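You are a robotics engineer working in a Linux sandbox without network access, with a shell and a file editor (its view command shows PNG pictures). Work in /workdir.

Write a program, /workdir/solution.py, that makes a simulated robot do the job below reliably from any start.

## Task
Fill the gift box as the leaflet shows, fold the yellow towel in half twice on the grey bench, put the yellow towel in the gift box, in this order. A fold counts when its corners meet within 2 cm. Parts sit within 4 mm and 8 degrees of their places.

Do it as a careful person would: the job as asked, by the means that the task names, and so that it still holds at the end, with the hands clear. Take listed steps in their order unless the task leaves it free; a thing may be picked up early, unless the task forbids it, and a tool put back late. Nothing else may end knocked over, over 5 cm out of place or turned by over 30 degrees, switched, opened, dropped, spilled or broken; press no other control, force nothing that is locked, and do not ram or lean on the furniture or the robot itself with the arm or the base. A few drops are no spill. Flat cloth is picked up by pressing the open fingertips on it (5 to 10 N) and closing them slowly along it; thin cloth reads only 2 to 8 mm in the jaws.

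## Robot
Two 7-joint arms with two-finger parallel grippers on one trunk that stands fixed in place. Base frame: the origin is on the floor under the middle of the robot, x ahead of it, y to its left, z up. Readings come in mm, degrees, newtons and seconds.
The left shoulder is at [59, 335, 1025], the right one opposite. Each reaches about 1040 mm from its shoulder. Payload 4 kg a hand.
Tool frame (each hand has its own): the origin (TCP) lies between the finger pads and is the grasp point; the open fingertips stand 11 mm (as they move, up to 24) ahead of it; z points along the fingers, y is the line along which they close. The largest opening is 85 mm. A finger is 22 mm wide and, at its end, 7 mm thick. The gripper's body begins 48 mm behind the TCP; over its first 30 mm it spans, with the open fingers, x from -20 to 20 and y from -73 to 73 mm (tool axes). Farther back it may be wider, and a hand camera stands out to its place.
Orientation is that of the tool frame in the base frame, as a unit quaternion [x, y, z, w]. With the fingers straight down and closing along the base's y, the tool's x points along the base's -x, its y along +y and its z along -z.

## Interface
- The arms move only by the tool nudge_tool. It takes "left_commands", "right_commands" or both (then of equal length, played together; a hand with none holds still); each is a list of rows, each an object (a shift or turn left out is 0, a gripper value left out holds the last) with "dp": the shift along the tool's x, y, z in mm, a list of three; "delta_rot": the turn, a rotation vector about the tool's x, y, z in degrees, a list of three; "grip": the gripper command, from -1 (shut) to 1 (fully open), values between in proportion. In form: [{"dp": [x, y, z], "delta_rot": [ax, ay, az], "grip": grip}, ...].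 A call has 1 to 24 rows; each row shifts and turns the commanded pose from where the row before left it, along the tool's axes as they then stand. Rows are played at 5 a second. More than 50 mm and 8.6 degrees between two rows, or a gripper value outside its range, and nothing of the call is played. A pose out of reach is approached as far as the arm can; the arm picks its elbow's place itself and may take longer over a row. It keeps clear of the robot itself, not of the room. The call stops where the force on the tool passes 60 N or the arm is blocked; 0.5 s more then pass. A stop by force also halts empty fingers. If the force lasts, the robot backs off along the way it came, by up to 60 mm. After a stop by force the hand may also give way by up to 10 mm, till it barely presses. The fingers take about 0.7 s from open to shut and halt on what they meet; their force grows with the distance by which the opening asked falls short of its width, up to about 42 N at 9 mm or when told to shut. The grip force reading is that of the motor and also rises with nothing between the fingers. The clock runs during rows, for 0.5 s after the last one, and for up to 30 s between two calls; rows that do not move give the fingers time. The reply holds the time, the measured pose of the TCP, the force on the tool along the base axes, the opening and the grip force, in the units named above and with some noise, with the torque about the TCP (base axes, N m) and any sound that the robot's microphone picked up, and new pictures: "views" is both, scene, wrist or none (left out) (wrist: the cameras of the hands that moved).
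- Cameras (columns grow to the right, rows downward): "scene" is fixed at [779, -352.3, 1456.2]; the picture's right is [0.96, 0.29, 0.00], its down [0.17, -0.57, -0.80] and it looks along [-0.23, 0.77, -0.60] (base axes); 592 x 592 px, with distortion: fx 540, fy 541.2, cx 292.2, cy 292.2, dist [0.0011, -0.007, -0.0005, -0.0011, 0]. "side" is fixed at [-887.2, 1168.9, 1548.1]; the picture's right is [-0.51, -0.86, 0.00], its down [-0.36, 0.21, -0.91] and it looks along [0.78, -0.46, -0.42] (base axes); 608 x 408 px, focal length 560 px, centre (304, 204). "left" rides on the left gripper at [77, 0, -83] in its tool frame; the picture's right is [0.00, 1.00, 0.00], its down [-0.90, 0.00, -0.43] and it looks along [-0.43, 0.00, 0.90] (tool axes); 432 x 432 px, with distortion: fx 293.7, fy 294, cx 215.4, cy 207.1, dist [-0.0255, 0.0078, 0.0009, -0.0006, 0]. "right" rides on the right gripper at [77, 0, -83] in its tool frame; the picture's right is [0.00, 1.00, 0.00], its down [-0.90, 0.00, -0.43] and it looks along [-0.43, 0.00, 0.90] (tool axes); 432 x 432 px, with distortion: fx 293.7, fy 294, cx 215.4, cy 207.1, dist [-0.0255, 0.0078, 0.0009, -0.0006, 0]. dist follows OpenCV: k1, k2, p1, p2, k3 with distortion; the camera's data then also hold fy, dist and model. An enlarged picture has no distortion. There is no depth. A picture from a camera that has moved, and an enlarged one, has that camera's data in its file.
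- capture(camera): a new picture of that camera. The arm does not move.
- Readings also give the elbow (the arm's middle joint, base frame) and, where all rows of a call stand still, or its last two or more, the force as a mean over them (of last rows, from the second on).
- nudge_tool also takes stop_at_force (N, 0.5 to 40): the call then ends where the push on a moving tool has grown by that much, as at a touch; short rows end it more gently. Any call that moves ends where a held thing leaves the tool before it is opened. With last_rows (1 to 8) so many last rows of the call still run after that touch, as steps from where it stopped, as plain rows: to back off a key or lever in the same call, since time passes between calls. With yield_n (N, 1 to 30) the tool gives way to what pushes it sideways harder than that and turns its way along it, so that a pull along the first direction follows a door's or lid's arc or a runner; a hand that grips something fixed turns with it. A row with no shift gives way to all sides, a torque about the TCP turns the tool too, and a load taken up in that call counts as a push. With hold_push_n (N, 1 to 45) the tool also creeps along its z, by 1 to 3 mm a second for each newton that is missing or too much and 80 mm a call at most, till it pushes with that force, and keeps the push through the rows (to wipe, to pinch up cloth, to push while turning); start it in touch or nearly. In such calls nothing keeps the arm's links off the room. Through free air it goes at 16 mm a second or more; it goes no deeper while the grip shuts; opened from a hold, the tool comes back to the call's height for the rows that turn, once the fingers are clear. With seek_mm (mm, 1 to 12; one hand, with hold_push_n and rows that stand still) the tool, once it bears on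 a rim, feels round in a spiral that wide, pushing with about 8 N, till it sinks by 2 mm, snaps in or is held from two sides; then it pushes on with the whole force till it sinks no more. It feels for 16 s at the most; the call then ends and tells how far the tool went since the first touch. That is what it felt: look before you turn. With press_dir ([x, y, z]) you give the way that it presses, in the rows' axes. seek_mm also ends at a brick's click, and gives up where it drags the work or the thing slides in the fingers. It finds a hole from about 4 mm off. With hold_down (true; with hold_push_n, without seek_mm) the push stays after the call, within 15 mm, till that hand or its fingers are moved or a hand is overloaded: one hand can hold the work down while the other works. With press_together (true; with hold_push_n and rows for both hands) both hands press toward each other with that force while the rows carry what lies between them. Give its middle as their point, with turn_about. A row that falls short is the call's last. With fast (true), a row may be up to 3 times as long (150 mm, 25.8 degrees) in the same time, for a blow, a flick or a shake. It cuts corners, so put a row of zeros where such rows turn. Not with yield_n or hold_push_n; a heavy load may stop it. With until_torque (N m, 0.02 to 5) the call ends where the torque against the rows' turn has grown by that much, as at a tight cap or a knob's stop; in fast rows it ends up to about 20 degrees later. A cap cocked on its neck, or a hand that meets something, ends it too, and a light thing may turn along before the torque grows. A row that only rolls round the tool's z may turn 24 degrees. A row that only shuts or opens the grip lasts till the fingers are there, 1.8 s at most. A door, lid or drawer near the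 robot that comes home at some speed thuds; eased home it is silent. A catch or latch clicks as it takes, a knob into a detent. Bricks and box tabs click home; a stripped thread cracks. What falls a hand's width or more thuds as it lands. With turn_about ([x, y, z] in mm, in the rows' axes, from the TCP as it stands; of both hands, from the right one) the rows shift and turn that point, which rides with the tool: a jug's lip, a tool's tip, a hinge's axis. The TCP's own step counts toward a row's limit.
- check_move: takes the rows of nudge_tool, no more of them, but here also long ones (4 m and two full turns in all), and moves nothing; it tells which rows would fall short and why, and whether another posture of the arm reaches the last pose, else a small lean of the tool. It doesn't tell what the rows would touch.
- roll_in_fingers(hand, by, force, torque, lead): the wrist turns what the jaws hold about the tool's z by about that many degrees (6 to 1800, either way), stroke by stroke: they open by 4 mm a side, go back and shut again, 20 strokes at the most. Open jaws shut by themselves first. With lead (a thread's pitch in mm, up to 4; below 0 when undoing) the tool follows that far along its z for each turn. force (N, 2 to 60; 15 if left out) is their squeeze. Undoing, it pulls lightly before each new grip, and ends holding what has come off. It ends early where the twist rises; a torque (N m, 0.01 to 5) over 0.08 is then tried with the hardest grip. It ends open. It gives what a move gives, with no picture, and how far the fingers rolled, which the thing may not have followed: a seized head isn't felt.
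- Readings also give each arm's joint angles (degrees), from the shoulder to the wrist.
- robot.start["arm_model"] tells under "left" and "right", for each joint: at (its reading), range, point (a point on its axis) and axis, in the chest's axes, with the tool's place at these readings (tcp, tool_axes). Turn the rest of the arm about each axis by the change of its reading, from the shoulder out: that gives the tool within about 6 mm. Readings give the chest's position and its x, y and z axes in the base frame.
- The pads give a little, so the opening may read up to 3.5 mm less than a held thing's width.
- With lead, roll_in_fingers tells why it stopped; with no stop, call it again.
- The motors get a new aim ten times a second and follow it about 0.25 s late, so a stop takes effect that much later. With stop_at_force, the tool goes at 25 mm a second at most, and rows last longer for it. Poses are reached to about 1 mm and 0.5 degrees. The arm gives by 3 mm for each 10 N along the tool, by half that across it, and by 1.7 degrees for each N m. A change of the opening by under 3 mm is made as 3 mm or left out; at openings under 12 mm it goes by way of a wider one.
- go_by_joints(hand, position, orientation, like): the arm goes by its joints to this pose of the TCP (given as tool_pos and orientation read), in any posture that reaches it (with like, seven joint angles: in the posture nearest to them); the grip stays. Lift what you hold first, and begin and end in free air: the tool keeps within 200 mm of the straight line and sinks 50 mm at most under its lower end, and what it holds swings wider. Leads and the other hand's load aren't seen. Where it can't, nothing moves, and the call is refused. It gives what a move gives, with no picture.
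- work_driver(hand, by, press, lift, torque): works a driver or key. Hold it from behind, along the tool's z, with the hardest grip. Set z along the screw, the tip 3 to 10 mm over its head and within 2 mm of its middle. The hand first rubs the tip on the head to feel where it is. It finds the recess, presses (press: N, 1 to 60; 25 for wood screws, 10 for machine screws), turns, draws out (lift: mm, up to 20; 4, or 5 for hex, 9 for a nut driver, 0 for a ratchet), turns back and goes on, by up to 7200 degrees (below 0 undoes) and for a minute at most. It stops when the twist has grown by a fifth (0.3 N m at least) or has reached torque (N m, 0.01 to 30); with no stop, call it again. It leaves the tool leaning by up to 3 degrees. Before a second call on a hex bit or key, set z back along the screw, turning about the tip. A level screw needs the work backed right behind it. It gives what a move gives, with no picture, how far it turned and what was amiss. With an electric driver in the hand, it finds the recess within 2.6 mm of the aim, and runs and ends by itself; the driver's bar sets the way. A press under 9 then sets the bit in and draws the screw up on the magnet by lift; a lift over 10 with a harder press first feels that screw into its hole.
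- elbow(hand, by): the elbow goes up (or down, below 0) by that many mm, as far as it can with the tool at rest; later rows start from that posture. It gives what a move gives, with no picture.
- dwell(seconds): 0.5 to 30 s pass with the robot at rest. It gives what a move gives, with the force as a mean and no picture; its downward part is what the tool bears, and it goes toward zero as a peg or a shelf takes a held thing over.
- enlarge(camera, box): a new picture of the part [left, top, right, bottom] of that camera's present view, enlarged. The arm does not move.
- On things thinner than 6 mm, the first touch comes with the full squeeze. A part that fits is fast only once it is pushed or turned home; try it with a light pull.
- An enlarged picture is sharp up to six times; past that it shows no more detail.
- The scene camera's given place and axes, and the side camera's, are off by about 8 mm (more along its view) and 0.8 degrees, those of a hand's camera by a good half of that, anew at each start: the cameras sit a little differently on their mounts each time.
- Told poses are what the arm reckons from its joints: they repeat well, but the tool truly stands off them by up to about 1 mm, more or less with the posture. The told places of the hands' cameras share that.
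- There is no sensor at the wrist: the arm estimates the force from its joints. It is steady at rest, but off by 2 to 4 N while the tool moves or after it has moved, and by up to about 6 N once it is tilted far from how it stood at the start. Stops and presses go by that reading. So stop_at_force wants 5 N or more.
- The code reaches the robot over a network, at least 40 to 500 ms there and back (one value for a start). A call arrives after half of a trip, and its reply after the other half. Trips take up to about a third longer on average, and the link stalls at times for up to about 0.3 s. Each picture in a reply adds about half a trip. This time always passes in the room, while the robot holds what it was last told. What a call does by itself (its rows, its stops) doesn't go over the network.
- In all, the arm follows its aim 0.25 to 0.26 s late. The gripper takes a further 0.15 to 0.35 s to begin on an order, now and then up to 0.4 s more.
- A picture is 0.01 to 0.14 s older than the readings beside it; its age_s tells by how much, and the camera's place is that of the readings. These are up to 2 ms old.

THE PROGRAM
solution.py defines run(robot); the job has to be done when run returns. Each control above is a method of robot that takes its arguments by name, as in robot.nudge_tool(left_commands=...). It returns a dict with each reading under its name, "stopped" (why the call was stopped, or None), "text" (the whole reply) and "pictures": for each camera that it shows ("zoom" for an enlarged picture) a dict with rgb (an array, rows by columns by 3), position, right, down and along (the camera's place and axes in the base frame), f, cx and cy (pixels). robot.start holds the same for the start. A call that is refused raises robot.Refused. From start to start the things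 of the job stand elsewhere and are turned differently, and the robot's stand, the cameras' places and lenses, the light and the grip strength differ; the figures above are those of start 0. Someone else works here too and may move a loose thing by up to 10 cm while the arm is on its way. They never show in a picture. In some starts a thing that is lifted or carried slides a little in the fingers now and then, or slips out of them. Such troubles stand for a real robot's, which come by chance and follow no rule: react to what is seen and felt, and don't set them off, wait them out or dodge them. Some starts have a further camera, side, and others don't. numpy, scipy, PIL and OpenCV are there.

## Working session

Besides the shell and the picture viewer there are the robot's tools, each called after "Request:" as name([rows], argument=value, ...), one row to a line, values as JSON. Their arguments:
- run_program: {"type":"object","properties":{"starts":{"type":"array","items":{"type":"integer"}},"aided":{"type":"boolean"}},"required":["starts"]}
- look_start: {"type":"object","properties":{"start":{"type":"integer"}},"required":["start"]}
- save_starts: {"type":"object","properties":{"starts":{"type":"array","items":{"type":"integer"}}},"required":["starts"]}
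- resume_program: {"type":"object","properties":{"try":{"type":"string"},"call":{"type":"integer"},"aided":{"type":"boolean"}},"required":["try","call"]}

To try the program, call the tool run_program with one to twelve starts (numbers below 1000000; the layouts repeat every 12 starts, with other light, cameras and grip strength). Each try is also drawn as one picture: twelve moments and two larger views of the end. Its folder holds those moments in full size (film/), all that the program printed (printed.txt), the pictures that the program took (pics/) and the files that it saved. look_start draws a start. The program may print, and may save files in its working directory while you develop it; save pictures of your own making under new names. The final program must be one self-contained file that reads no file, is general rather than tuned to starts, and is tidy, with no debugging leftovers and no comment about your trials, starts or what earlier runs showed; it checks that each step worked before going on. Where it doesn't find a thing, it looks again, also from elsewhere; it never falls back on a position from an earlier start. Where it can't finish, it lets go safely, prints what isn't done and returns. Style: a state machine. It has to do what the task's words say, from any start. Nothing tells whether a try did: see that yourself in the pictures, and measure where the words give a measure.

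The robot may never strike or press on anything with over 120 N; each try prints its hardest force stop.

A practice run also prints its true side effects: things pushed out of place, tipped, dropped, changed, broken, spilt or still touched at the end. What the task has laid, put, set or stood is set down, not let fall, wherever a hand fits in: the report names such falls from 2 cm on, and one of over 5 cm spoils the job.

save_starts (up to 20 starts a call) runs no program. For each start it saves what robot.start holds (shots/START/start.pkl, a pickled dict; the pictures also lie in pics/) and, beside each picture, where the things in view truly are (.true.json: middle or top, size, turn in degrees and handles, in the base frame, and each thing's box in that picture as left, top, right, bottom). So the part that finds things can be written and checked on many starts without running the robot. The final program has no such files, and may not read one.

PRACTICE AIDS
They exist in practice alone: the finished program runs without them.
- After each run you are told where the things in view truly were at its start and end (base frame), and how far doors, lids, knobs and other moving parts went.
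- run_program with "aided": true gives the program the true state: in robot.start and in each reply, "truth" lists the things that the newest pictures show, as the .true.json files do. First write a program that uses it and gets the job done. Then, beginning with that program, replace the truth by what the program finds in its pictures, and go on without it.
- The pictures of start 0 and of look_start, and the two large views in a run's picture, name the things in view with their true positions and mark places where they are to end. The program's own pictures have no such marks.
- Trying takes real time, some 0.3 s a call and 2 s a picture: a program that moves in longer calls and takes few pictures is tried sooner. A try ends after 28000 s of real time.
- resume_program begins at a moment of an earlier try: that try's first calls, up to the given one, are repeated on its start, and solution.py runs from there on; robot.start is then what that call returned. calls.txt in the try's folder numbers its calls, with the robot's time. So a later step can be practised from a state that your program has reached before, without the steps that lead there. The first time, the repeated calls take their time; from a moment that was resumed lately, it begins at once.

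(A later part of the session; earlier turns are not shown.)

```bash
cd /workdir/dev; wc -l m_*.py; cat m_cloth.py
```

```text
   119 m_box.py
   462 m_cloth.py
    91 m_col.py
   109 m_geo.py
    50 m_hand.py
     7 m_head.py
   269 m_job.py
    92 m_job1.py
   112 m_kin.py
   142 m_out.py
   346 m_pack.py
   417 m_part.py
   140 m_plan.py
   254 m_rig.py
  2610 total


# ---------------------------------------------------------------- handling the towel

ALONG, AWAY = heading(0), heading(90)
# In the second fold the inner layers come out longer than the outer ones. To share that excess between the
# corners, the first fold is laid this far to the left, and the second one stops this far short.
HEM_SHIFT, EDGE_SHORT = 11.0, 8.0
ONCE_FOLDED, TWICE_FOLDED = np.array([283.0, 211.0]), np.array([146.0, 213.0])
# The folded towel is gripped this far from its corners, with its hem standing out this far over the bench's edge.
HOLD, OVERHANG = 58.0, 32.0
# The fingertips' way with it as (y, z, pitch): up from the bench's edge, and down along the bay.
LIFTING = ((3, 18, 28), (15, 48, 45), (53, 98, 65), (113, 153, 80), (163, 218, 88), (163, 300, 88))
LAYING = ((92, 300, 88), (100, 180, 88), (72, 148, 85), (5, 95, 75), (-45, 56, 65), (-75, 30, 55))


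def fingertip(R):
    """The lowest edge of the shut fingertips, in the tool's frame."""
    return np.array([np.clip(-63 * R[2, 0], -11, 11), 0.0, 24.0])


def touching(arm, touch, R, about=None, span=708.0):
    """The pose with the fingertips at `touch`, leaned from R about the axis no more than the arm's reach demands."""
    about = np.cross(level(touch - arm.kin.shoulder), UP) if about is None else about
    for lean in sorted(range(-85, 86), key=abs):
        leaned = turn(about, lean) @ R
        pose = Pose(touch - leaned @ fingertip(leaned), leaned)
        if leaned[2, 2] < 0 and 258 < arm.kin.span(pose) < span:
            return pose
    raise Trouble(f"the {arm.name} hand cannot reach the towel")


def flat_tool(pitch, yaw, side):
    """Fingers that close on the faces of level cloth: pointing along y but for the yaw, then pitched down."""
    return turn(ALONG, -pitch) @ frame(heading(90 + yaw), heading(90 + yaw + 90 * side))


def upward(pose):
    """The way along the closing line from the lower finger to the upper one."""
    return pose.R[:, 1] * np.sign(pose.R[2, 1])


class Pinch:
    """Where and how a hand takes up cloth: the pose at the touch, the opening, and its drift per mm of closing."""

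    def __init__(self, pose, opening, drift=np.zeros(3), clear=20.0):
        self.pose, self.opening, self.drift, self.clear = pose, opening, drift, clear

    @classmethod
    def at_corner(cls, arm, tip, camera_side, lean=0.0):
        R = tool_down(camera_side, lean)
        pose = touching(arm, at_height(tip.p + 16 * tip.inward, 0), R, R[:, 1], 712)
        return cls(pose, 48.0, R[:, 1] * np.clip(1.41 * R[:, 1] @ tip.inward, -1, 1) * 0.42, 22.0 if tip.flaw < 1 else 45.0)

    @classmethod
    def across(cls, arm, edge, inward, R, about, bite=38.0, drift=0.0, clear=20.0):
        """One finger comes down beside the edge, the other one `bite` inside it."""
        pose = touching(arm, at_height(edge + inward * (bite - 12) / 2, 0), R, about, 718)
        return cls(pose, bite + 12, inward * drift, clear)


class Cloth:
    """Both hands' work on the towel, in the free lane between the board and the box."""

    def __init__(self, rig, box, board, obstacles):
        self.rig, self.left, self.right, self.board, self.obstacles = rig, rig.left, rig.right, board, obstacles
        rim = resample(box.apply(Solid(BOX).corners()[:4]), 5.0)
        board_edge, box_edge = board.apply(Board.pieces[0][0].corners())[:, 0].max(), rim[rim[:, 1] < 270, 0].min(initial=320)
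        self.bounds = board_edge, box_edge
        self.lane = Pose([min(max(box_edge - 200, board_edge + 150, -10), box_edge - 165), 0.0, 0.0])
        self.edge = Pose([min(box_edge - 97, 150), -OVERHANG, 0.0])
        self.missed = []
        note('LANE', self.lane.p[0], np.array(self.bounds))  #D

    def spot(self, x, y, z):
        return self.lane.apply([x, y, z])

    def grasp(self, arm):
        return arm.pose.apply(fingertip(arm.pose.R))

    def apart(self):
        return norm(self.grasp(self.left) - self.grasp(self.right))

    def holding(self, *arms):
        if any(arm.width < 1.3 for arm in arms):
            raise Trouble("the towel slipped from the fingers")

    def stand_by(self):
        """The right hand waits before the bench with the front of the lane in its camera's view."""
        pose = Pose(self.spot(175, -60, 170), tool_down(135, 38))
        if self.right.misses(pose):
            self.rig.travel(self.right, pose, opening=50.0)

    def see(self, arm, z=4.0):
        """The towel's outline at this height, as this hand's camera sees it."""
        return outline(self.rig.look(arm.name), z, self.board)

    def survey(self, x=0.0, z=4.0):
        self.rig.travel(self.left, Pose(self.spot(x, 95, 325), tool_down(90, 18)), opening=85.0)
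        return self.see(self.left, z)

    def make_room(self):
        self.rig.travel(self.left, Pose(self.spot(-280, 130, 280), tool_down(90, 10)))

    def part_arms(self):
        """Takes the empty hands out of each other's way."""
        self.lift_empty_hands()
        for arm, step in 2 * [(self.left, self.make_room), (self.right, lambda: self.rig.travel(self.right, RIGHT_PARKED))]:
            if arm not in self.busy():
                with contextlib.suppress(Trouble):
                    step()

    def has_room(self, pinch, other):
        """Whether the pinch keeps clear of the things on the bench, and of the other hand at this pose."""
        return (clearance(pinch.pose.shifted(4 * UP).apply(hand_points(pinch.opening)), self.obstacles, 2.0) > 1
                and all(hands_gap(pinch.pose.shifted(z * UP), other) > 26 for z in (0, 40, 80)))

    def pinch(self, pinches, push=7.0):
        """Presses the open fingertips on the cloth and closes them slowly along it."""
        rig = self.rig
        for arm, pinch in pinches.items():
            rig.travel(arm, pinch.pose.shifted((pinch.clear + 55) * UP), [pinch.pose], opening=pinch.opening)
        rig.go({arm: [pinch.pose.shifted(pinch.clear * UP)] for arm, pinch in pinches.items()})
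        rows = {}
        for arm, pinch in pinches.items():
            rig.move({arm: [pinch.pose.backed(finger_reach(pinch.opening) - 24).shifted(-3 * UP)]}, speed=25, stop_at_force=5)
            openings = [*np.linspace(pinch.opening, 12, 7), 0.0]
            rows[f"{arm.name}_commands"] = [
                {"grip": grip_command(b), "dp": (pinch.pose.R.T @ pinch.drift * (a - max(b, 6)) + [0, 0, 0.01]).tolist()}
                for a, b in zip(openings, openings[1:])] + [{}] * 3
        if rig.call("nudge_tool", **rows, hold_push_n=push)["stopped"]:
            rig.grip(list(pinches), 0.0, 0.0, 0.0, hold_push_n=push)
        for arm in pinches:
            arm.opening = 0.0
            note('PINCH', arm.name, 'w', arm.width, self.grasp(arm).round(), 'lean', angle_between(arm.pose.R[:, 2], -UP), near_corner(rig, self.grasp(arm)), hands_gap(self.left.pose, self.right.pose))  #D
        empty = [self.grasp(arm) for arm in pinches if arm.width < 1.3]
        self.missed = self.missed + empty if empty else []
        if empty:
            self.let_go(*pinches)
            raise Trouble("the fingers did not get hold of the towel")

    def let_go(self, *arms):
        self.rig.grip(arms, 50.0)
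        self.rig.move({arm: [arm.pose.backed(45).shifted(15 * UP), arm.pose.backed(70).shifted(60 * UP)] for arm in arms})

    def two_hands(self, frame, left_x, right_x, way, speed=180.0, facing=40.0):
        """Both hands carry the towel through (y, z, left lean, right lean), their cameras turned inward by `facing`."""
        ahead, axis = azimuth(frame.R[:, 1]), frame.R[:, 0]
        left = [touching(self.left, frame.apply([left_x, y, z]), tool_down(ahead - facing, lean, ahead), axis) for y, z, lean, _ in way]
        right = [touching(self.right, frame.apply([right_x, y, z]), tool_down(ahead + facing, lean, ahead), axis, 712) for y, z, _, lean in way]
        self.rig.go({self.left: left, self.right: right}, speed=speed)
        self.holding(self.left, self.right)

    def busy(self):
        """The hands that hold the towel."""
        return [arm for arm in (self.left, self.right) if arm.opening == 0 and arm.width > 1.3]

    def lift_empty_hands(self):
        for arm in (self.left, self.right):
            if arm not in self.busy() and arm.pose.p[2] < 75:
                self.let_go(arm)

    def set_down(self):
        """Lowers whatever the hands hold into the lane and lets go."""
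        held, ways = self.busy(), {}
        self.lift_empty_hands()
        if len(held) == 1:
            self.part_arms()
        for arm in held:
            x = 0 if len(held) == 1 else 90 if arm is self.right else -90
            tip = self.grasp(arm)
            high = max(tip[2], 60) if self.bounds[0] < tip[0] < self.bounds[1] else 420
            ways[arm] = [arm.pose.shifted((high - tip[2]) * UP),
                         *(touching(arm, self.spot(x, y, z), tool_down(90)) for y, z in ((100, high), (190, 45)))]
        if held:
            self.rig.move(ways, speed=150.0)
            self.let_go(*held)

    # Opening out

    def free_tips(self, ring):
        return [t for t in tips(ring) if -10 < t.p[1] < 350 and t.angle < 150
                and clearance(at_height(t.p + 16 * t.inward, 4)[None], self.obstacles) > 1]

    def tell(self, found):  #D
        held = self.grasp(self.right)  #D
        note('TIPS', ' '.join(f'({t.p[0]:.0f},{t.p[1]:.0f} f{t.flaw:.1f} d{norm(t.p - held):.0f} {near_corner(self.rig, t.p)})' for t in found))  #D

    def pinch_left(self, tip, low=20.0, high=160.0, lean=0.0):
        return Pinch.at_corner(self.left, tip, np.clip(wrap(azimuth(tip.inward) - 90) + 90, low, high), lean)

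    def pinch_right(self, tip):
        outward = azimuth(tip.p - self.right.kin.shoulder)
        return Pinch.at_corner(self.right, tip, outward + np.clip(wrap(azimuth(tip.inward) - outward), -2, 18))

    def pinch_top(self, ring):
        R = tool_down(90)
        return Pinch(touching(self.left, at_height(ring.mean(axis=0), 0), R, R[:, 1]), 42.0, clear=55.0)

    def best_tip(self, ring):
        """The pinch for the tip of the heap that looks most like a corner; None if the hand gets at none."""
        found = sorted(self.free_tips(ring), key=lambda t: t.flaw + 6 * sum(norm(level(t.p - p)) < 40 for p in self.missed))
        self.tell(found)  #D
        return next((pinch for pinch in map(self.pinch_left, found) if self.has_room(pinch, self.right.pose)), None)

    def one_hand(self, way, speed=200.0):
        """The left hand carries the towel along the lane through (y, z)."""
        self.rig.go({self.left: [touching(self.left, self.spot(-15, y, z), tool_down(60, 8, 90)) for y, z in way]}, speed=speed)
        self.holding(self.left)

    def wipe_end(self, short):
        """The left hand draws the hanging towel over the bench's edge, so that its lowest corner trails; returns the pinch for it."""
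        self.rig.go({self.left: [self.left.pose.shifted(130 * UP)]})
        if abs(self.left.joints[2]) > 20:
            self.rig.call("elbow", hand="left", by=100)
        self.one_hand([(130, 400), (60, 520)], 240.0)
        self.one_hand([(-70, 520), (-70, 170), (150, 130) if short else (200, 170)], 200.0)
        stages, sidesteps = [(200, 170), (255, 200), (335, 200), (350, 270)][0 if short else 1:], [-85.0]
        while True:
            ring, found = self.see(self.right), None
            if ring[:, 1].min() > 12 or not stages:
                found = [t for t in self.free_tips(ring) if t.p[1] < min(ring[:, 1].min() + 30, 185)]
                self.tell(found)  #D
                for pinch in map(self.pinch_right, sorted(found, key=lambda t: t.p[1] + 5 * min(t.flaw, 4))):
                    if self.has_room(pinch, self.left.pose):
                        return pinch
            if found and sidesteps:
                self.rig.go({self.left: [self.left.pose.shifted(sidesteps.pop() * ALONG)]}, speed=160.0)
            elif stages and found != []:
                self.one_hand([stages.pop(0)], 160.0)
            else:
                raise Trouble("no end of the towel lies free")

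    def stretch(self):
        """Lifts the towel in both hands and draws them apart until it pulls; returns how far apart they are."""
        ways = {arm: [arm.pose.shifted(60 * UP)] for arm in (self.left, self.right) if arm.pose.p[2] < 150}
        if self.left not in ways:
            ways[self.right] = [self.right.pose.shifted([max(0, self.left.pose.p[0] + 130 - self.right.pose.p[0]), -15, 60])]
        elif self.apart() < 230:
            ways[self.left] = [self.left.pose.shifted(60 * UP - 35 * ALONG)]
        self.rig.go(ways)
        width = max(self.apart(), 190.0)
        self.two_hands(self.lane, 140 - width, 140, [(110, 300, 0, 40), (60, 440, 5, 38)])
        away = self.left.pose.shifted(min(0, width - 455) * ALONG)
        for _ in range(3):
            taut = self.rig.move({self.left: [away]}, speed=24.0, stop_at_force=5)
            note('TAUT', width, self.apart(), taut and taut[:7], self.left.width, self.right.width, cs(self.rig))  #D
            if taut:
                self.rig.move({self.left: [self.left.pose.shifted(8 * ALONG)]})
            if self.apart() > 222:
                break
        self.holding(self.left, self.right)
        return self.apart()

    def lay_wide(self, width):
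        """Wipes the stretched towel over the bench's edge, lays its hanging corners in front and frees the left hand."""
        depth, slack = np.interp(width, [300, 455], [330, 215]), np.interp(width, [300, 455], [0, 35])
        self.two_hands(self.lane, 160 - width, 160 - slack, [(-65, 400, 0, 25), (-65, depth - 70, 0, 15),
                                                             (170, depth - 80, 0, 40), (235, depth - 145, 0, 45)], 170.0)
        self.rig.go({self.left: [touching(self.left, self.spot(max(180 - width, -170), 265, 55), tool_down(60))],
                     self.right: [touching(self.right, self.spot(160, 235, depth - 145), tool_down(95, 45, 90), ALONG, 712)]}, speed=150.0)
        self.let_go(self.left)

    def next_corner(self):
        """Brings the left hand near the corner that shares a short hem with the one in the right hand; returns its pinch, or None."""
        held = self.grasp(self.right)
        found = [t for t in self.free_tips(self.survey(-40)) if t.p[1] < held[1] - 50]
        self.tell(found)  #D
        found = [t for t in found if 110 < norm(t.p - held) < SHORT + 5 and t.p[0] < held[0] - 20 and t.flaw < 2.5]
        for tip in sorted(found, key=lambda t: t.flaw + (norm(t.p - held) < 170)):
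            for side, lean in ((140, -15), (140, -28), (170, -28), (175, -40)):
                pinch = self.pinch_left(tip, side, side + 10, lean)
                if self.has_room(pinch, self.right.pose):
                    self.rig.travel(self.left, pinch.pose.shifted(170 * UP - 70 * ALONG), [pinch.pose], opening=pinch.opening)
                    return pinch
        return None

    def front_corners(self, ring):
        """A pinch for each hand, if two corners lie free in front, well apart; else None."""
        a, b = near_end(ring)
        if a and max(a.flaw, b.flaw) < 1 and b.p[0] - a.p[0] > 190 and 0 < b.p[1] < 140 and a.p[1] > 0:
            left, right = self.pinch_left(a), self.pinch_right(b)
            if self.has_room(left, right.pose) and self.has_room(right, left.pose):
                return {self.left: left, self.right: right}
        return None

    def lay_aside(self):
        self.rig.go({self.right: [touching(self.right, self.spot(120, 230, 45), tool_down(120))]})
        self.let_go(self.right)

    def lay_flat(self, width):
        """Wipes the towel, held by a short hem, over the bench's edge and lays it down with the other hem in front."""
        half = width / 2
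        self.two_hands(self.lane, -half, half, [(-60, 440, 15, 35), (-60, 290, 10, 25), (90, 255, 15, 35), (235, 215, 20, 55),
                                                (270, 155, 20, 62), (230, 135, 15, 55), (185, 85, 5, 45), (170, 35, 0, 42)], 150.0)
        self.let_go(self.left, self.right)

    def slide(self, hem, goal, inside, **pressing):
        """The left hand's fingertips press lightly on the towel, this far inside its hem, and take the hem to the goal."""
        arm = self.left
        pose = touching(arm, hem.apply([0, inside, 0]), hem.R @ tool_down(90))
        self.rig.travel(arm, pose.shifted(85 * UP), [pose], opening=70.0)
        self.rig.go({arm: [pose.shifted(38 * UP)]})
        self.rig.move({arm: [pose.shifted(-10 * UP)]}, speed=25.0, stop_at_force=5)
        self.rig.move({arm: [goal * hem.inverse() * arm.pose]}, speed=70.0, **pressing)
        self.rig.move({arm: [arm.pose.shifted(70 * UP)]})

    def slide_forward(self, a, b):
        """Draws the flat towel's hem, from a to b, to the front of the lane."""
        self.slide(Pose(level(a + b) / 2, turn(UP, azimuth(b - a))), Pose(self.spot(0, 26, 0)), 35.0, hold_push_n=4)

    # Folding

    def take_hem(self, a, b):
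        """Takes the near hem by its ends a and b."""
        along = unit(level(b - a))
        inward = np.cross(UP, along)
        ahead = azimuth(inward)
        self.pinch({self.left: Pinch.across(self.left, a + 14 * along, inward, tool_down(ahead - 90, 2, ahead), inward),
                    self.right: Pinch.across(self.right, b - 14 * along, inward, tool_down(ahead + 90, 2, ahead), along)})
        note('TOOK', a, b, cs(self.rig))  #D
        half = self.apart() / 2
        self.two_hands(self.lane, -half, half, [(50, 50, 0, 10), (50, 200, 0, 30)], 200.0, 90.0)
        return half

    def lay_half(self, half):
        """Wipes the hanging towel over the bench's edge and lays its lower half flat; returns the frame of its hem, or None."""
        self.two_hands(self.lane, -half, half, [(50, 330, 10, 35), (10, 400, 15, 35)], 200.0, 90.0)
        self.two_hands(self.lane, -half, half, [(-60, 400, 15, 25), (-60, 270, 10, 15), (90, 235, 10, 35), (255, 228, 5, 60)], 150.0, 90.0)
        self.two_hands(self.lane, -half, half, [(272, 180, -15, 62)], 100.0, 90.0)
        hem = self.lower_hem(Pose(self.spot(0, 40, 0)), 50.0)
        return hem if hem and abs(azimuth(hem.R[:, 0])) < 7 and hem.p[1] > 12 else None

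    def corner_near(self, arm, spot, leeway):
        found = [t for t in tips(self.see(arm)) if norm(level(t.p - spot)) < leeway and t.flaw < 3]
        note('CORNER', arm.name, [(t.p[:2].round(1).tolist(), round(float(t.flaw), 1), t.runs, near_corner(self.rig, t.p)) for t in found])  #D
        return min(found, key=lambda t: t.flaw, default=None)

    def lower_hem(self, expected, leeway, both=False):
        """The frame at the middle of the hem that lies on the bench, from its corners as the hands' cameras see them."""
        ends = expected.apply([[-SHORT / 2, 0, 0], [SHORT / 2, 0, 0]])
        left = self.corner_near(self.left, ends[0], leeway)
        right = both and self.corner_near(self.right, ends[1], leeway)
        if right:
            ends = np.array([left.p if left else ends[0], right.p])
            return Pose(level(ends.mean(axis=0)), turn(UP, azimuth(ends[1] - ends[0])))
        if left:
            along = expected.R[:, 0] if both else left.squareness()
            return Pose(level(left.p + along * SHORT / 2), turn(UP, azimuth(along)))
        return None

    def release_frame(self, half, hem):
        """The frame in which to let go of the upper hem, so that it falls on the lower one.

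        It falls farther from a deep grip; such a grip reads thicker, and has left the lower hem farther back."""
        lows = np.clip(hem.apply([[-SHORT / 2, 0, 0], [SHORT / 2, 0, 0]])[:, 1], 25, 65)
        left, right = 0.3 * (lows - 47) + 7.7 * (np.clip([self.left.width, self.right.width], 3.1, 4.0) - 3.8) - [4.5, 3.5]
        return hem * Pose([-HEM_SHIFT, (left + right) / 2, 0], turn(UP, azimuth([2 * half, right - left, 0])))

    def fold_down(self, half, hem):
        """Lays the hem in the hands on the one on the bench, which it looks at again on the way."""
        for i, way in enumerate(([(190, 160, -15, 55), (160, 135, -10, 45), (120, 108, 0, 35)], [(75, 66, 0, 25)], [(45, 40, 0, 20)], [(27, 22, 0, 15)])):
            if i:
                hem = self.lower_hem(hem, 25.0, both=i > 1) or hem
            note('HEM', hem.apply([[-140, 0, 0], [140, 0, 0]])[:, :2], cs(self.rig))  #D
            self.two_hands(self.release_frame(half, hem), -half, half, way, 110.0, 90.0)
        note('LOW', self.grasp(self.left).round(), self.grasp(self.right).round(), cs(self.rig))  #D
        self.slip_out([self.left, self.right], hem.R @ [0, -20, 12], 50.0)
        note('GAP1', gaps(self.rig, 1))  #D

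    def slip_out(self, arms, shift, opening):
        """Opens the fingers while they move off the cloth's edge, and lifts them."""
        self.rig.move({arm: [arm.pose.shifted(shift * [0.4, 0.4, 0.25]), arm.pose.shifted(shift)] for arm in arms}, speed=40.0, opening=opening)
        self.rig.move({arm: [arm.pose.shifted(40 * UP), arm.pose.shifted(40 * UP).backed(55)] for arm in arms})

    def fold_again(self, ring):
        """Takes the right edge of the folded towel in both hands and lays it on the left one."""
        left, right, frame = self.left, self.right, Oblong(ring).frame
        near_left, near_right, far_right = (bounding_corner(ring, frame, ways) for ways in ((-1, -1), (1, -1), (1, 1)))
        goal = near_left + frame.R @ [EDGE_SHORT, -3, 0]
        way, side = unit(goal - near_right), unit(far_right - near_right)
        middle, inward = (near_right + goal) / 2, np.cross(UP, side)
        edges, shy = {left: far_right - 24 * side, right: near_right + 14 * side}, np.clip(-0.2 * (near_left[0] + 140), 0, 10)

        def axes(tilt, lean):
            return turn(-inward, lean) @ tool_down(azimuth(side), tilt, azimuth(inward))

        def on_arc(arm, step):
            """A grip that reads thin holds the flap nearer its edge, and has to go farther."""
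            r, more = (middle - edges[arm]) @ way, np.interp(arm.width, [4.2, 5.4], [12, 0])
            d, z = [(45, 25), (80, 70), (r, r - 38), (r + 45 + more / 2, 72 + more / 2), (2 * r - 33 + more, 36)][step]
            turns = [(5, 25), (0, 30), (5, 33), (10 + shy, 32), (15 + shy, 30)] if arm is right else [(5, 0)] + [(0, 0)] * 4
            return touching(arm, edges[arm] + d * way + z * UP, axes(*turns[step]), inward, 716 if arm is right else 708)

        note('EDGES', near_left, near_right, far_right, cs(self.rig))  #D
        self.pinch({left: Pinch.across(left, edges[left], inward, axes(7, 0), inward, drift=0.5),
                    right: Pinch.across(right, edges[right], inward, axes(7, 20), inward, drift=0.5)})
        note('TOOK', cs(self.rig))  #D
        for steps in ((0, 1, 2), (3,), (4,), (4,)):
            self.rig.go({arm: [on_arc(arm, step) for step in steps] for arm in (left, right)}, speed=100.0)
            note('ARC', left.width, right.width, cs(self.rig))  #D
            self.holding(left, right)
        note('LOW', self.grasp(self.left).round(), self.grasp(self.right).round(), cs(self.rig))  #D
        self.slip_out([left, right], 45 * way + 5 * UP, 55.0)
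        note('GAP2', gaps(self.rig, 2))  #D

    # Carrying

    def see_stack(self, x):
        """The outline of the twice folded towel, which is expected at x, from right above it."""
        ring = self.survey(x - self.lane.p[0], 14.0)
        return ring if abs(ring[:, 0].mean() - x) < 45 else self.survey(ring[:, 0].mean() - self.lane.p[0], 14.0)

    def is_at_edge(self, stack):
        x, y, _ = stack.frame.apply([HOLD, 0, 0])
        return abs(azimuth(stack.frame.R[:, 0])) < 7 and abs(y + OVERHANG + 6) < 11 and abs(x - HOLD + TWICE_FOLDED[0] / 2 - self.edge.p[0]) < 30

    def slide_to_edge(self, stack):
        """Slides the folded towel until its open end stands out over the bench's edge, where fingers fit round it."""
        self.slide(stack.frame * Pose([stack.size[0] / 2, 0, 0]), self.edge, 85.0)

    def ways_into(self, bay, x):
        """The hand's ways from the hem at x into the bay, best first: the frame it lays along, and its poses."""
        arm, ways = self.left, []
        for end, yaw, side in itertools.product((bay, bay * spun(180)), range(-20, 31, 10), (-1, 1)):
            places = [(Pose([x, 0, 0]), ALONG, step) for step in LIFTING]
            about = unit(np.cross(level(end.p - arm.kin.shoulder), UP)) + 2 * end.R[:, 0]
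            places += [(end * Pose([HOLD - TWICE_FOLDED[0] / 2, 0, 0]), about, step) for step in LAYING]
            wished = [place.R @ flat_tool(pitch, yaw, side) for place, _, (_, _, pitch) in places]
            with contextlib.suppress(Trouble):
                poses = [touching(arm, place.apply([0, y, z]), R, about, 714) for (place, about, (y, z, _)), R in zip(places, wished)]
                run = arm.kin.follow(densely([poses[0].shifted([0, -45, -20]), *poses]), arm.joints)
                if run:
                    ways.append((run[0] + 6 * max(turn_between(pose.R, R) for pose, R in zip(poses, wished)) + abs(yaw), end, poses))
        return [way[1:] for way in sorted(ways, key=lambda way: way[0])]

    def take_stack(self, stack, bay):
        """Grips all layers of the overhanging hem by their faces; returns the frame to lay along and the way there."""
        arm, rig = self.left, self.rig
        for end, (grip, *way) in self.ways_into(bay, stack.frame.apply([HOLD, 0, 0])[0])[:6]:
            wide = grip.shifted(4 * AWAY - 22 * upward(grip))
            rig.travel(arm, wide.shifted(-55 * AWAY), [wide], opening=85.0)
            if rig.reaches(arm, [wide, grip, *way]):
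                rig.go({arm: [wide]}, speed=60.0)
                step = (grip.R.T @ (grip.p - wide.p) / 5).tolist()
                rig.call("nudge_tool", left_commands=[{"dp": step, "grip": grip_command(mm)} for mm in np.linspace(72, 20, 5)] + [{"grip": -1}])
                arm.opening = 0.0
                note('STACK', arm.width, gaps(rig, 2))  #D
                self.holding(arm)
                return end, way
        raise Trouble("the arm finds no way to carry the towel")

    def lay_in(self, end, way):
        """Lets the folded towel hang from the fingers, and lays it along the bay with its closed end first."""
        arm, rig = self.left, self.rig
        for leg in (way[:len(LIFTING) - 1], way[len(LIFTING) - 1:len(LIFTING)], way[len(LIFTING):]):
            rig.go({arm: leg}, speed=120.0, spin=30.0)
            note('LEG', arm.width, self.grasp(arm).round(), gaps(rig, 2))  #D
            self.holding(arm)
        rig.move({arm: [arm.pose.shifted(d * upward(arm.pose)) for d in (8, 14)]}, speed=40.0, opening=38.0)
        rig.move({arm: [arm.pose.shifted(end.R @ step) for step in ([0, -28, 10], [0, -45, 70])]}, speed=50.0)
        note('GAP3', gaps(rig, 2), end.local(corners(rig)).round() if corners(rig) is not None else '')  #D
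```

```bash
cd /workdir/dev; cat m_job.py; cat m_out.py; diff /tmp/m_cloth_049.py m_cloth.py
```

```text
# ---------------------------------------------------------------- the job

MOST_STEPS, MOST_SETBACKS, MOST_IN_A_ROW = 260, 36, 9


class Job:
    """The state machine. Each state does one step, checks it, and returns the next state."""

    def __init__(self, robot):
        self.rig = Rig(robot, BENCH)
        self.packing, self.cloth = Packing(self.rig), None
        self.plan = self.ring = self.hem = self.laid = None
        self.rounds = self.retaken = self.spreads = self.folds = 0
        self.towel_in = False

    def run(self):
        state, setbacks, in_a_row = self.prepare, [], 0
        for _ in range(MOST_STEPS):
            note('STATE', state.__name__)  #D
            try:
                state, in_a_row = state(), 0
            except Exception as trouble:
                note('TROUBLE', state.__name__, trouble if isinstance(trouble, Trouble) else traceback.format_exc())  #D
                print(f"Setback in {state.__name__}: {trouble}.")
                setbacks.append(trouble)
                state, in_a_row = self.recovery(state, trouble), in_a_row + 1
            if state is None or len(setbacks) > MOST_SETBACKS or in_a_row > MOST_IN_A_ROW:
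                break
        if state:
            self.let_go()
            print(f"Stopped. Not done: {'; '.join(self.undone()) or 'the last check'}. Last setback: {(setbacks or ['none'])[-1]}.")
        else:
            print("Done: the parts are in their places, and the towel lies folded twice in the box.")

    def undone(self):
        left = [f"the {part.title} is not in its place" for part in PARTS if part not in self.packing.seated]
        return left + ["the towel is not folded twice"] * (self.folds < 2) + ["the towel is not in the box"] * (not self.towel_in)

    def recovery(self, state, trouble):
        """The state that follows a setback in this one."""
        if state in (self.prepare, self.prepare_right):
            return self.prepare
        if self.packing.holds():
            return {self.put_in: self.aim_again, self.put_down: self.lower_here}.get(state, self.put_down)
        if self.cloth:
            return self.part_arms if isinstance(trouble, Blocked) else self.free_hands
        return self.look_again

    def let_go(self):
        """Sets down what the hands hold, and lifts them clear."""
        for step in (self.put_down, self.lower_here):
                if self.packing.holds():
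                    step()
            self.cloth.set_down() if self.cloth else self.packing.back_off()

    # Filling the box

    def prepare(self):
        self.rig.travel(self.rig.right, RIGHT_PARKED)
        self.packing.find_box()
        self.packing.box = self.packing.calibrate(self.rig.left)
        return self.prepare_right

    def prepare_right(self):
        self.packing.see_board()
        self.packing.calibrate(self.rig.right)
        self.rig.travel(self.rig.right, RIGHT_PARKED)
        return self.choose

    def look_again(self):
        self.packing.back_off()
        self.packing.take_stock()
        return self.choose

    def choose(self):
        packing = self.packing
        part = packing.next_part()
        if part is None:
            return self.check_parts
        if part not in packing.loose:
            packing.take_stock()
            return self.choose
        self.plan = packing.plan(part)
        return self.take

    def take(self):
        part, move, into_pocket = self.plan
        try:
            self.packing.take(part, move)
        except Trouble:
            self.packing.shun(part, move.grasp)
            raise
        return self.put_in if into_pocket else self.set_aside

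    def put_in(self):
        self.packing.insert(self.plan[1].put, 0.6)
        return self.choose

    def aim_again(self):
        """Finds the box anew with the part in the hand, and tries its pocket once more."""
        packing = self.packing
        packing.shun(packing.part, self.plan[1].grasp)
        packing.back_off()
        packing.find_box()
        reach = packing.way_to(alike(packing.part, packing.box * seat(packing.part)))
        if reach is None:
            return self.put_down
        packing.insert(reach, 0.28)
        return self.choose

    def set_aside(self):
        self.packing.set_aside(self.plan[1].put)
        return self.choose

    def put_down(self):
        self.packing.back_off()
        self.packing.put_down()
        return self.choose

    def lower_here(self):
        self.packing.lower_here()
        return self.choose

    def check_parts(self):
        self.packing.check_box()
        if self.packing.next_part():
            return self.choose
        return None if self.towel_in else self.find_lane

    # Opening the towel out

    def find_lane(self):
        packing = self.packing
        packing.take_stock()
        packing.heap = []
        self.cloth = Cloth(self.rig, packing.box, packing.board, packing.obstacles())
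        return self.look_at_towel

    def part_arms(self):
        self.cloth.part_arms()
        return self.free_hands

    def free_hands(self):
        """Sets the towel down after a setback. Folds that the hands did not disturb are kept."""
        if self.cloth.busy():
            self.folds = 0
        self.cloth.set_down()
        return (self.look_at_towel, self.check_once, self.check_twice)[self.folds]

    def look_at_towel(self):
        self.folds = 0
        self.cloth.stand_by()
        self.ring = self.cloth.survey()
        self.hem = near_hem(self.ring)
        note('NEAR', self.hem and np.array(self.hem), cs(self.rig))  #D
        if self.hem is None:
            return self.take_corners
        return self.fold_once if max(end[1] for end in self.hem) < 44 and min(end[1] for end in self.hem) > 5 else self.slide_forward

    def take_ends(self):
        """The left hand lifts the towel by a tip, and the right one takes the end that hangs lowest."""
        cloth = self.cloth
        self.rounds, self.spreads, self.folds = self.rounds + 1, 0, 0
        pinch = cloth.best_tip(self.ring) if self.rounds % 5 and len(cloth.missed) < 3 else None
        cloth.pinch({cloth.left: pinch or cloth.pinch_top(self.ring)})
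        cloth.pinch({cloth.right: cloth.wipe_end(short=pinch is None)})
        return self.spread

    def take_corners(self):
        """Takes a towel that is nearly open by two corners at once, where they lie free; not twice in a row."""
        pinches = self.cloth.front_corners(self.ring) if self.spreads and self.retaken < self.rounds else None
        if pinches is None:
            return self.take_ends
        self.retaken, self.spreads = self.rounds, 1
        self.cloth.pinch(pinches)
        return self.spread

    def spread(self):
        """Stretches the towel; lays it flat if it hangs by a short hem, else the left hand goes on to the next corner."""
        cloth = self.cloth
        width = cloth.stretch()
        if width < SHORT + 5 and self.spreads:
            cloth.lay_flat(width)
            return self.look_at_towel
        cloth.lay_wide(width)
        self.spreads += 1
        pinch = cloth.next_corner() if self.spreads < 3 else None
        if pinch is None:
            cloth.lay_aside()
            return self.look_at_towel
        cloth.pinch({cloth.left: pinch})
        return self.spread

    def slide_forward(self):
        self.cloth.slide_forward(*self.hem)
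        return self.look_at_towel

    # Folding it and putting it in

    def fold_once(self):
        half = self.cloth.take_hem(*self.hem)
        hem = self.cloth.lay_half(half) or self.cloth.lay_half(half)
        if hem is None:
            raise Trouble("the towel's lower half does not lie flat")
        self.cloth.fold_down(half, hem)
        return self.check_once

    def check_once(self):
        self.cloth.stand_by()
        self.ring = self.cloth.survey(z=7.0)
        sheet = Oblong(self.ring)
        if not sheet.measures(ONCE_FOLDED, 4.5):
            return self.take_ends
        self.folds = 1
        return self.fold_twice

    def fold_twice(self):
        self.cloth.fold_again(self.ring)
        self.folds = 2
        self.ring = self.ring - 70 * ALONG
        return self.check_twice

    def check_twice(self):
        self.rig.travel(self.rig.right, RIGHT_PARKED)
        self.ring = self.cloth.see_stack(self.ring[:, 0].mean())
        stack = Oblong(self.ring)
        self.rig.look_at("left", stack.frame.apply([15, 28, 8]), 48); note('ZOOM2', stack.frame.p, azimuth(stack.frame.R[:, 0]), gaps(self.rig, 2))  #D
        overhangs = stack.frame.p[1] < 0
        if not stack.measures(TWICE_FOLDED + [0, 5 * overhangs], 10.0 if overhangs else 5.0):
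            self.folds = 0
            return self.check_once
        return self.put_towel_in if self.cloth.is_at_edge(stack) else self.slide_to_edge

    def slide_to_edge(self):
        self.cloth.slide_to_edge(Oblong(self.ring))
        self.ring = self.ring + (self.cloth.edge.p[0] - self.ring[:, 0].mean()) * ALONG
        return self.check_twice

    def put_towel_in(self):
        self.packing.find_box()
        self.laid, way = self.cloth.take_stack(Oblong(self.ring), self.packing.box * BAY)
        self.folds = 0
        self.cloth.lay_in(self.laid, way)
        return self.check_towel

    def check_towel(self):
        view = self.packing.find_box()
        self.ring = outline(view, 18.0)
        inside = (np.abs((self.packing.box * BAY).local(self.ring)[:, :2]) < BAY_SIZE / 2 + 10).all()
        stack = Oblong(self.laid.local(self.ring))
        self.rig.look_at("left", (self.laid * stack.frame).apply([15, 28, 8]), 48); note('ZOOM3', (self.laid * stack.frame).p, azimuth((self.laid * stack.frame).R[:, 0]), gaps(self.rig, 2))  #D
        note('INSIDE', inside, np.abs((self.packing.box * BAY).local(self.ring)[:, :2]).max(axis=0))  #D
        self.towel_in = stack.measures(TWICE_FOLDED, 10.0, 20.0) and inside
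        if not self.towel_in:
            return self.take_out
        self.folds, self.cloth = 2, None
        return self.check_parts

    def take_out(self):
        self.cloth.pinch({self.rig.left: self.cloth.pinch_top(self.ring)})
        return self.free_hands


def run(robot):
    Job(robot).run()


# ---------------------------------------------------------------- seeing the towel

SHORT, LONG = 280.0, 420.0


def towel_mask(view, board):
    """The towel's pixels. Pale ones count too, but not before the wooden board, if its pose is given."""
    r, g, b = np.moveaxis(balanced(view), 2, 0)
    depth, hue = (g - b) / (g + 15), (g - b) / np.maximum(r - b, 1.0)
    sure = (depth > 0.5) & (hue > 0.55) & (hue < 1.4)
    likely = sure | ((depth > 0.2) & (hue > 0.68) & (hue < 1.4))
    likely |= (depth > 0.17) & (hue > 0.55) & (hue < 1.4) & (ndimage.distance_transform_edt(~ndimage.binary_opening(likely)) < 6)
    if board:
        x, y, _ = np.moveaxis(board.local(view.on_level(np.moveaxis(np.indices(view.size), 0, 2).swapaxes(0, 1), 15.0)), 2, 0)
        likely &= (depth > 0.42) | (np.abs(x) > 78) | (np.abs(y) > 155)
    labels, _ = ndimage.label(cv2.morphologyEx(likely.astype(np.uint8), cv2.MORPH_OPEN, np.ones((3, 3))))
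    votes = np.bincount(labels[sure & (labels > 0)], minlength=2)
    if votes.max() < 60:
        raise Trouble("the towel is not in view")
    return ndimage.binary_fill_holes(labels == votes.argmax())


def contour(mask):
    return max(cv2.findContours(mask.astype(np.uint8), cv2.RETR_EXTERNAL, cv2.CHAIN_APPROX_NONE)[0], key=len)[:, 0].astype(float)


def resample(points, step):
    closed = np.vstack([points, points[:1]])
    s = np.concatenate([[0], np.cumsum(np.linalg.norm(np.diff(closed, axis=0), axis=1))])
    t = np.arange(0, s[-1], step)
    return np.column_stack([np.interp(t, s, closed[:, i]) for i in range(points.shape[1])])


def outline(view, z, board=None):
    points = view.on_level(ndimage.gaussian_filter1d(contour(towel_mask(view, board)), 1.2, axis=0, mode="wrap"), z)
    if cv2.contourArea(points[:, :2].astype(np.float32), oriented=True) < 0:
        points = points[::-1]
    return resample(points, 2.0)


class Tip:
    """A convex corner of an outline, with the two edges that leave it."""

    def __init__(self, ring, i):
        self.edges, self.runs, self.paths, middles, self.bend = [], [], [], [], 0.0
        for way in (1, -1):
            path = ring[(i + way * np.arange(min(170, len(ring) // 2))) % len(ring)]
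            near = path[3:17]
            d = np.linalg.svd(near - near.mean(axis=0))[2][0]
            d = d * np.sign(d @ (near[-1] - near[0]))
            self.bend = max(self.bend, np.abs((near - near.mean(axis=0)) @ np.cross(UP, d)).max())
            n = 17
            while n < len(path):
                chord = unit(path[n] - path[3])
                if np.abs((path[3:n] - path[3]) @ np.cross(UP, chord)).max() > 2.0 + 0.05 * n:
                    break
                n += 1
            self.edges.append(d), self.runs.append(2.0 * max(n - 3, 10)), self.paths.append(path), middles.append(near.mean(axis=0))
        self.angle = angle_between(*self.edges)
        t = np.linalg.lstsq(np.column_stack([self.edges[0], -self.edges[1]]), middles[1] - middles[0], rcond=None)[0]
        self.p = middles[0] + t[0] * self.edges[0]
        self.blunt = norm(self.p - ring[i])
        if self.blunt > 5:
            self.p = ring[i]
        self.inward = unit(unit(self.paths[0][14] - self.p) + unit(self.paths[1][14] - self.p))
        self.flaw = abs(self.angle - 90) / 12 + max(0, self.blunt - 2.5) / 2 + max(0, self.bend - 0.8) / 1.0

    def squareness(self):
        """The way the first edge runs, if the corner is square: from the straight parts of both edges."""
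        ways = []
        for path, run, square in zip(self.paths, self.runs, (0, -90)):
            line = path[4:int(min(run, 130) / 2)]
            way = np.linalg.svd(line - line.mean(axis=0))[2][0]
            ways.append(heading(azimuth(way * (way @ (line[-1] - line[0]))) + square) * len(line) ** 3)
        return unit(sum(ways))


def tips(ring):
    ahead, behind = unit(np.roll(ring, -8, axis=0) - ring), unit(ring - np.roll(ring, 8, axis=0))
    bend = np.degrees(np.arctan2(np.cross(behind, ahead)[:, 2], (behind * ahead).sum(axis=1)))
    peaks = np.flatnonzero((bend == ndimage.maximum_filter1d(bend, 13, mode="wrap")) & (bend > 45))
    return [Tip(ring, i) for i in peaks]


def near_end(ring):
    """The tips at the left and the right end of the side of the outline that faces the robot."""
    front = [t for t in tips(ring) if t.p[1] < ring[:, 1].min() + 110]
    if not front:
        return None, None
    return min(front, key=lambda t: 0.7 * t.p[1] + t.p[0]), min(front, key=lambda t: 0.7 * t.p[1] - t.p[0])


def near_hem(ring):
    """The ends of a whole short hem that lies flat, in one layer, and faces the robot; None if there is none."""
    a, b = near_end(ring)
    if a is None or cv2.contourArea(ring[:, :2].astype(np.float32)) < 0.55 * SHORT * LONG or not SHORT - 20 < norm(b.p - a.p) < SHORT + 25:
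        return None
    hem = Pose(a.p, turn(UP, azimuth(b.p - a.p)))
    x, y, _ = hem.local(ring).T
    front = (x > 20) & (x < SHORT - 20) & (y < 50)
    sides = [(y > 15) & (y < 80) & (np.abs(x - end) < 60) for end in (0, SHORT)]
    if min(side.sum() for side in sides) < 15 or np.ptp(y[front]) > 14 or max(np.ptp(x[side]) for side in sides) > 20:
        return None
    slope, start = np.polyfit(x[front], y[front], 1)
    ends = [np.median(x[side & (y < 45)]) for side in sides]
    return [hem.apply([end, start + slope * end, 0]) for end in ends] if abs(ends[1] - ends[0] - SHORT) < 14 else None


class Oblong:
    """The rectangle that fits an outline: its frame at the near left corner, its size, and how well it is filled."""

    def __init__(self, ring):
        flat = ring[:, :2].astype(np.float32)
        R = turn(UP, (cv2.minAreaRect(flat)[2] + 45) % 90 - 45)
        for _ in range(2):
            local = ring @ R
            low, high = local.min(axis=0), local.max(axis=0)
            inner = (local > low + 0.12 * (high - low)) & (local < high - 0.12 * (high - low))
            lower = local < (low + high) / 2
            sides = [[local[inner[:, 1 - i] & (lower[:, i] == first)] for first in (True, False)] for i in (0, 1)]
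            slopes = [np.polyfit(side[:, 1 - i], side[:, i], 1)[0] * (1 if i else -1) for i in (0, 1) for side in sides[i]]
            R, fitted = R @ turn(UP, math.degrees(np.median(slopes))), R
        low, high = ([np.median(sides[i][k][:, i]) for i in (0, 1)] for k in (0, 1))
        self.frame, self.size = Pose(fitted @ [*low, 0.0], fitted), np.subtract(high, low)
        self.overall = np.ptp(local[:, :2], axis=0)
        self.fill = cv2.contourArea(flat) / self.overall.prod()

    def measures(self, size, longer, slack=14.0):
        """Whether it is a neat stack of this size, with no layer standing out by more than `slack`.

        Hems that miss each other make it longer, by half as much; `longer` is how much of that may be."""
        note('OBLONG', self.frame.p, azimuth(self.frame.R[:, 0]), self.size, self.overall, f'{self.fill:.3f}')  #D
        return np.abs(self.size - size).max() < 10 and self.size[1] < size[1] + longer and (self.overall - size).max() < slack and self.fill > 0.88


def bounding_corner(ring, frame, ways):
    """The corner of the box round the outline's layers, at the end that these signs of the frame's x and y point to."""
    local = (frame.local(ring) * [*ways, 1])[:, :2]
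    near = local[np.abs(local - local[local.sum(axis=1).argmax()]).max(axis=1) < 32]
    return frame.apply([*(np.percentile(near, 92, axis=0) * ways), 0.0])
8c8
< HEM_SHIFT, EDGE_SHORT = 10.0, 9.0
---
> HEM_SHIFT, EDGE_SHORT = 11.0, 8.0
362c362
<         for i, way in enumerate(([(190, 160, -15, 55), (160, 135, -10, 45), (120, 100, 0, 35)], [(75, 55, 0, 25)], [(45, 32, 0, 20)], [(27, 22, 0, 15)])):
---
>         for i, way in enumerate(([(190, 160, -15, 55), (160, 135, -10, 45), (120, 108, 0, 35)], [(75, 66, 0, 25)], [(45, 40, 0, 20)], [(27, 22, 0, 15)])):
388,391c388,393
<         def path(arm, turns, span):
<             r = (middle - edges[arm]) @ way
<             arc = [(45, 25), (80, 70), (r, r - 38), (r + 45, 72), (2 * r - 33, 36)]
<             return [touching(arm, edges[arm] + d * way + z * UP, axes(*pair), inward, span) for (d, z), pair in zip(arc, turns)]
---
>         def on_arc(arm, step):
>             """A grip that reads thin holds the flap nearer its edge, and has to go farther."""
>             r, more = (middle - edges[arm]) @ way, np.interp(arm.width, [4.2, 5.4], [12, 0])
>             d, z = [(45, 25), (80, 70), (r, r - 38), (r + 45 + more / 2, 72 + more / 2), (2 * r - 33 + more, 36)][step]
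>             turns = [(5, 25), (0, 30), (5, 33), (10 + shy, 32), (15 + shy, 30)] if arm is right else [(5, 0)] + [(0, 0)] * 4
>             return touching(arm, edges[arm] + d * way + z * UP, axes(*turns[step]), inward, 716 if arm is right else 708)
397,399c399,402
<         self.rig.go({left: path(left, [(5, 0)] + [(0, 0)] * 4, 708),
<                      right: path(right, [(5, 25), (0, 30), (5, 33), (10 + shy, 32), (15 + shy, 30)], 716)}, speed=100.0)
<         self.holding(left, right)
---
>         for steps in ((0, 1, 2), (3,), (4,), (4,)):
>             self.rig.go({arm: [on_arc(arm, step) for step in steps] for arm in (left, right)}, speed=100.0)
>             note('ARC', left.width, right.width, cs(self.rig))  #D
>             self.holding(left, right)
```

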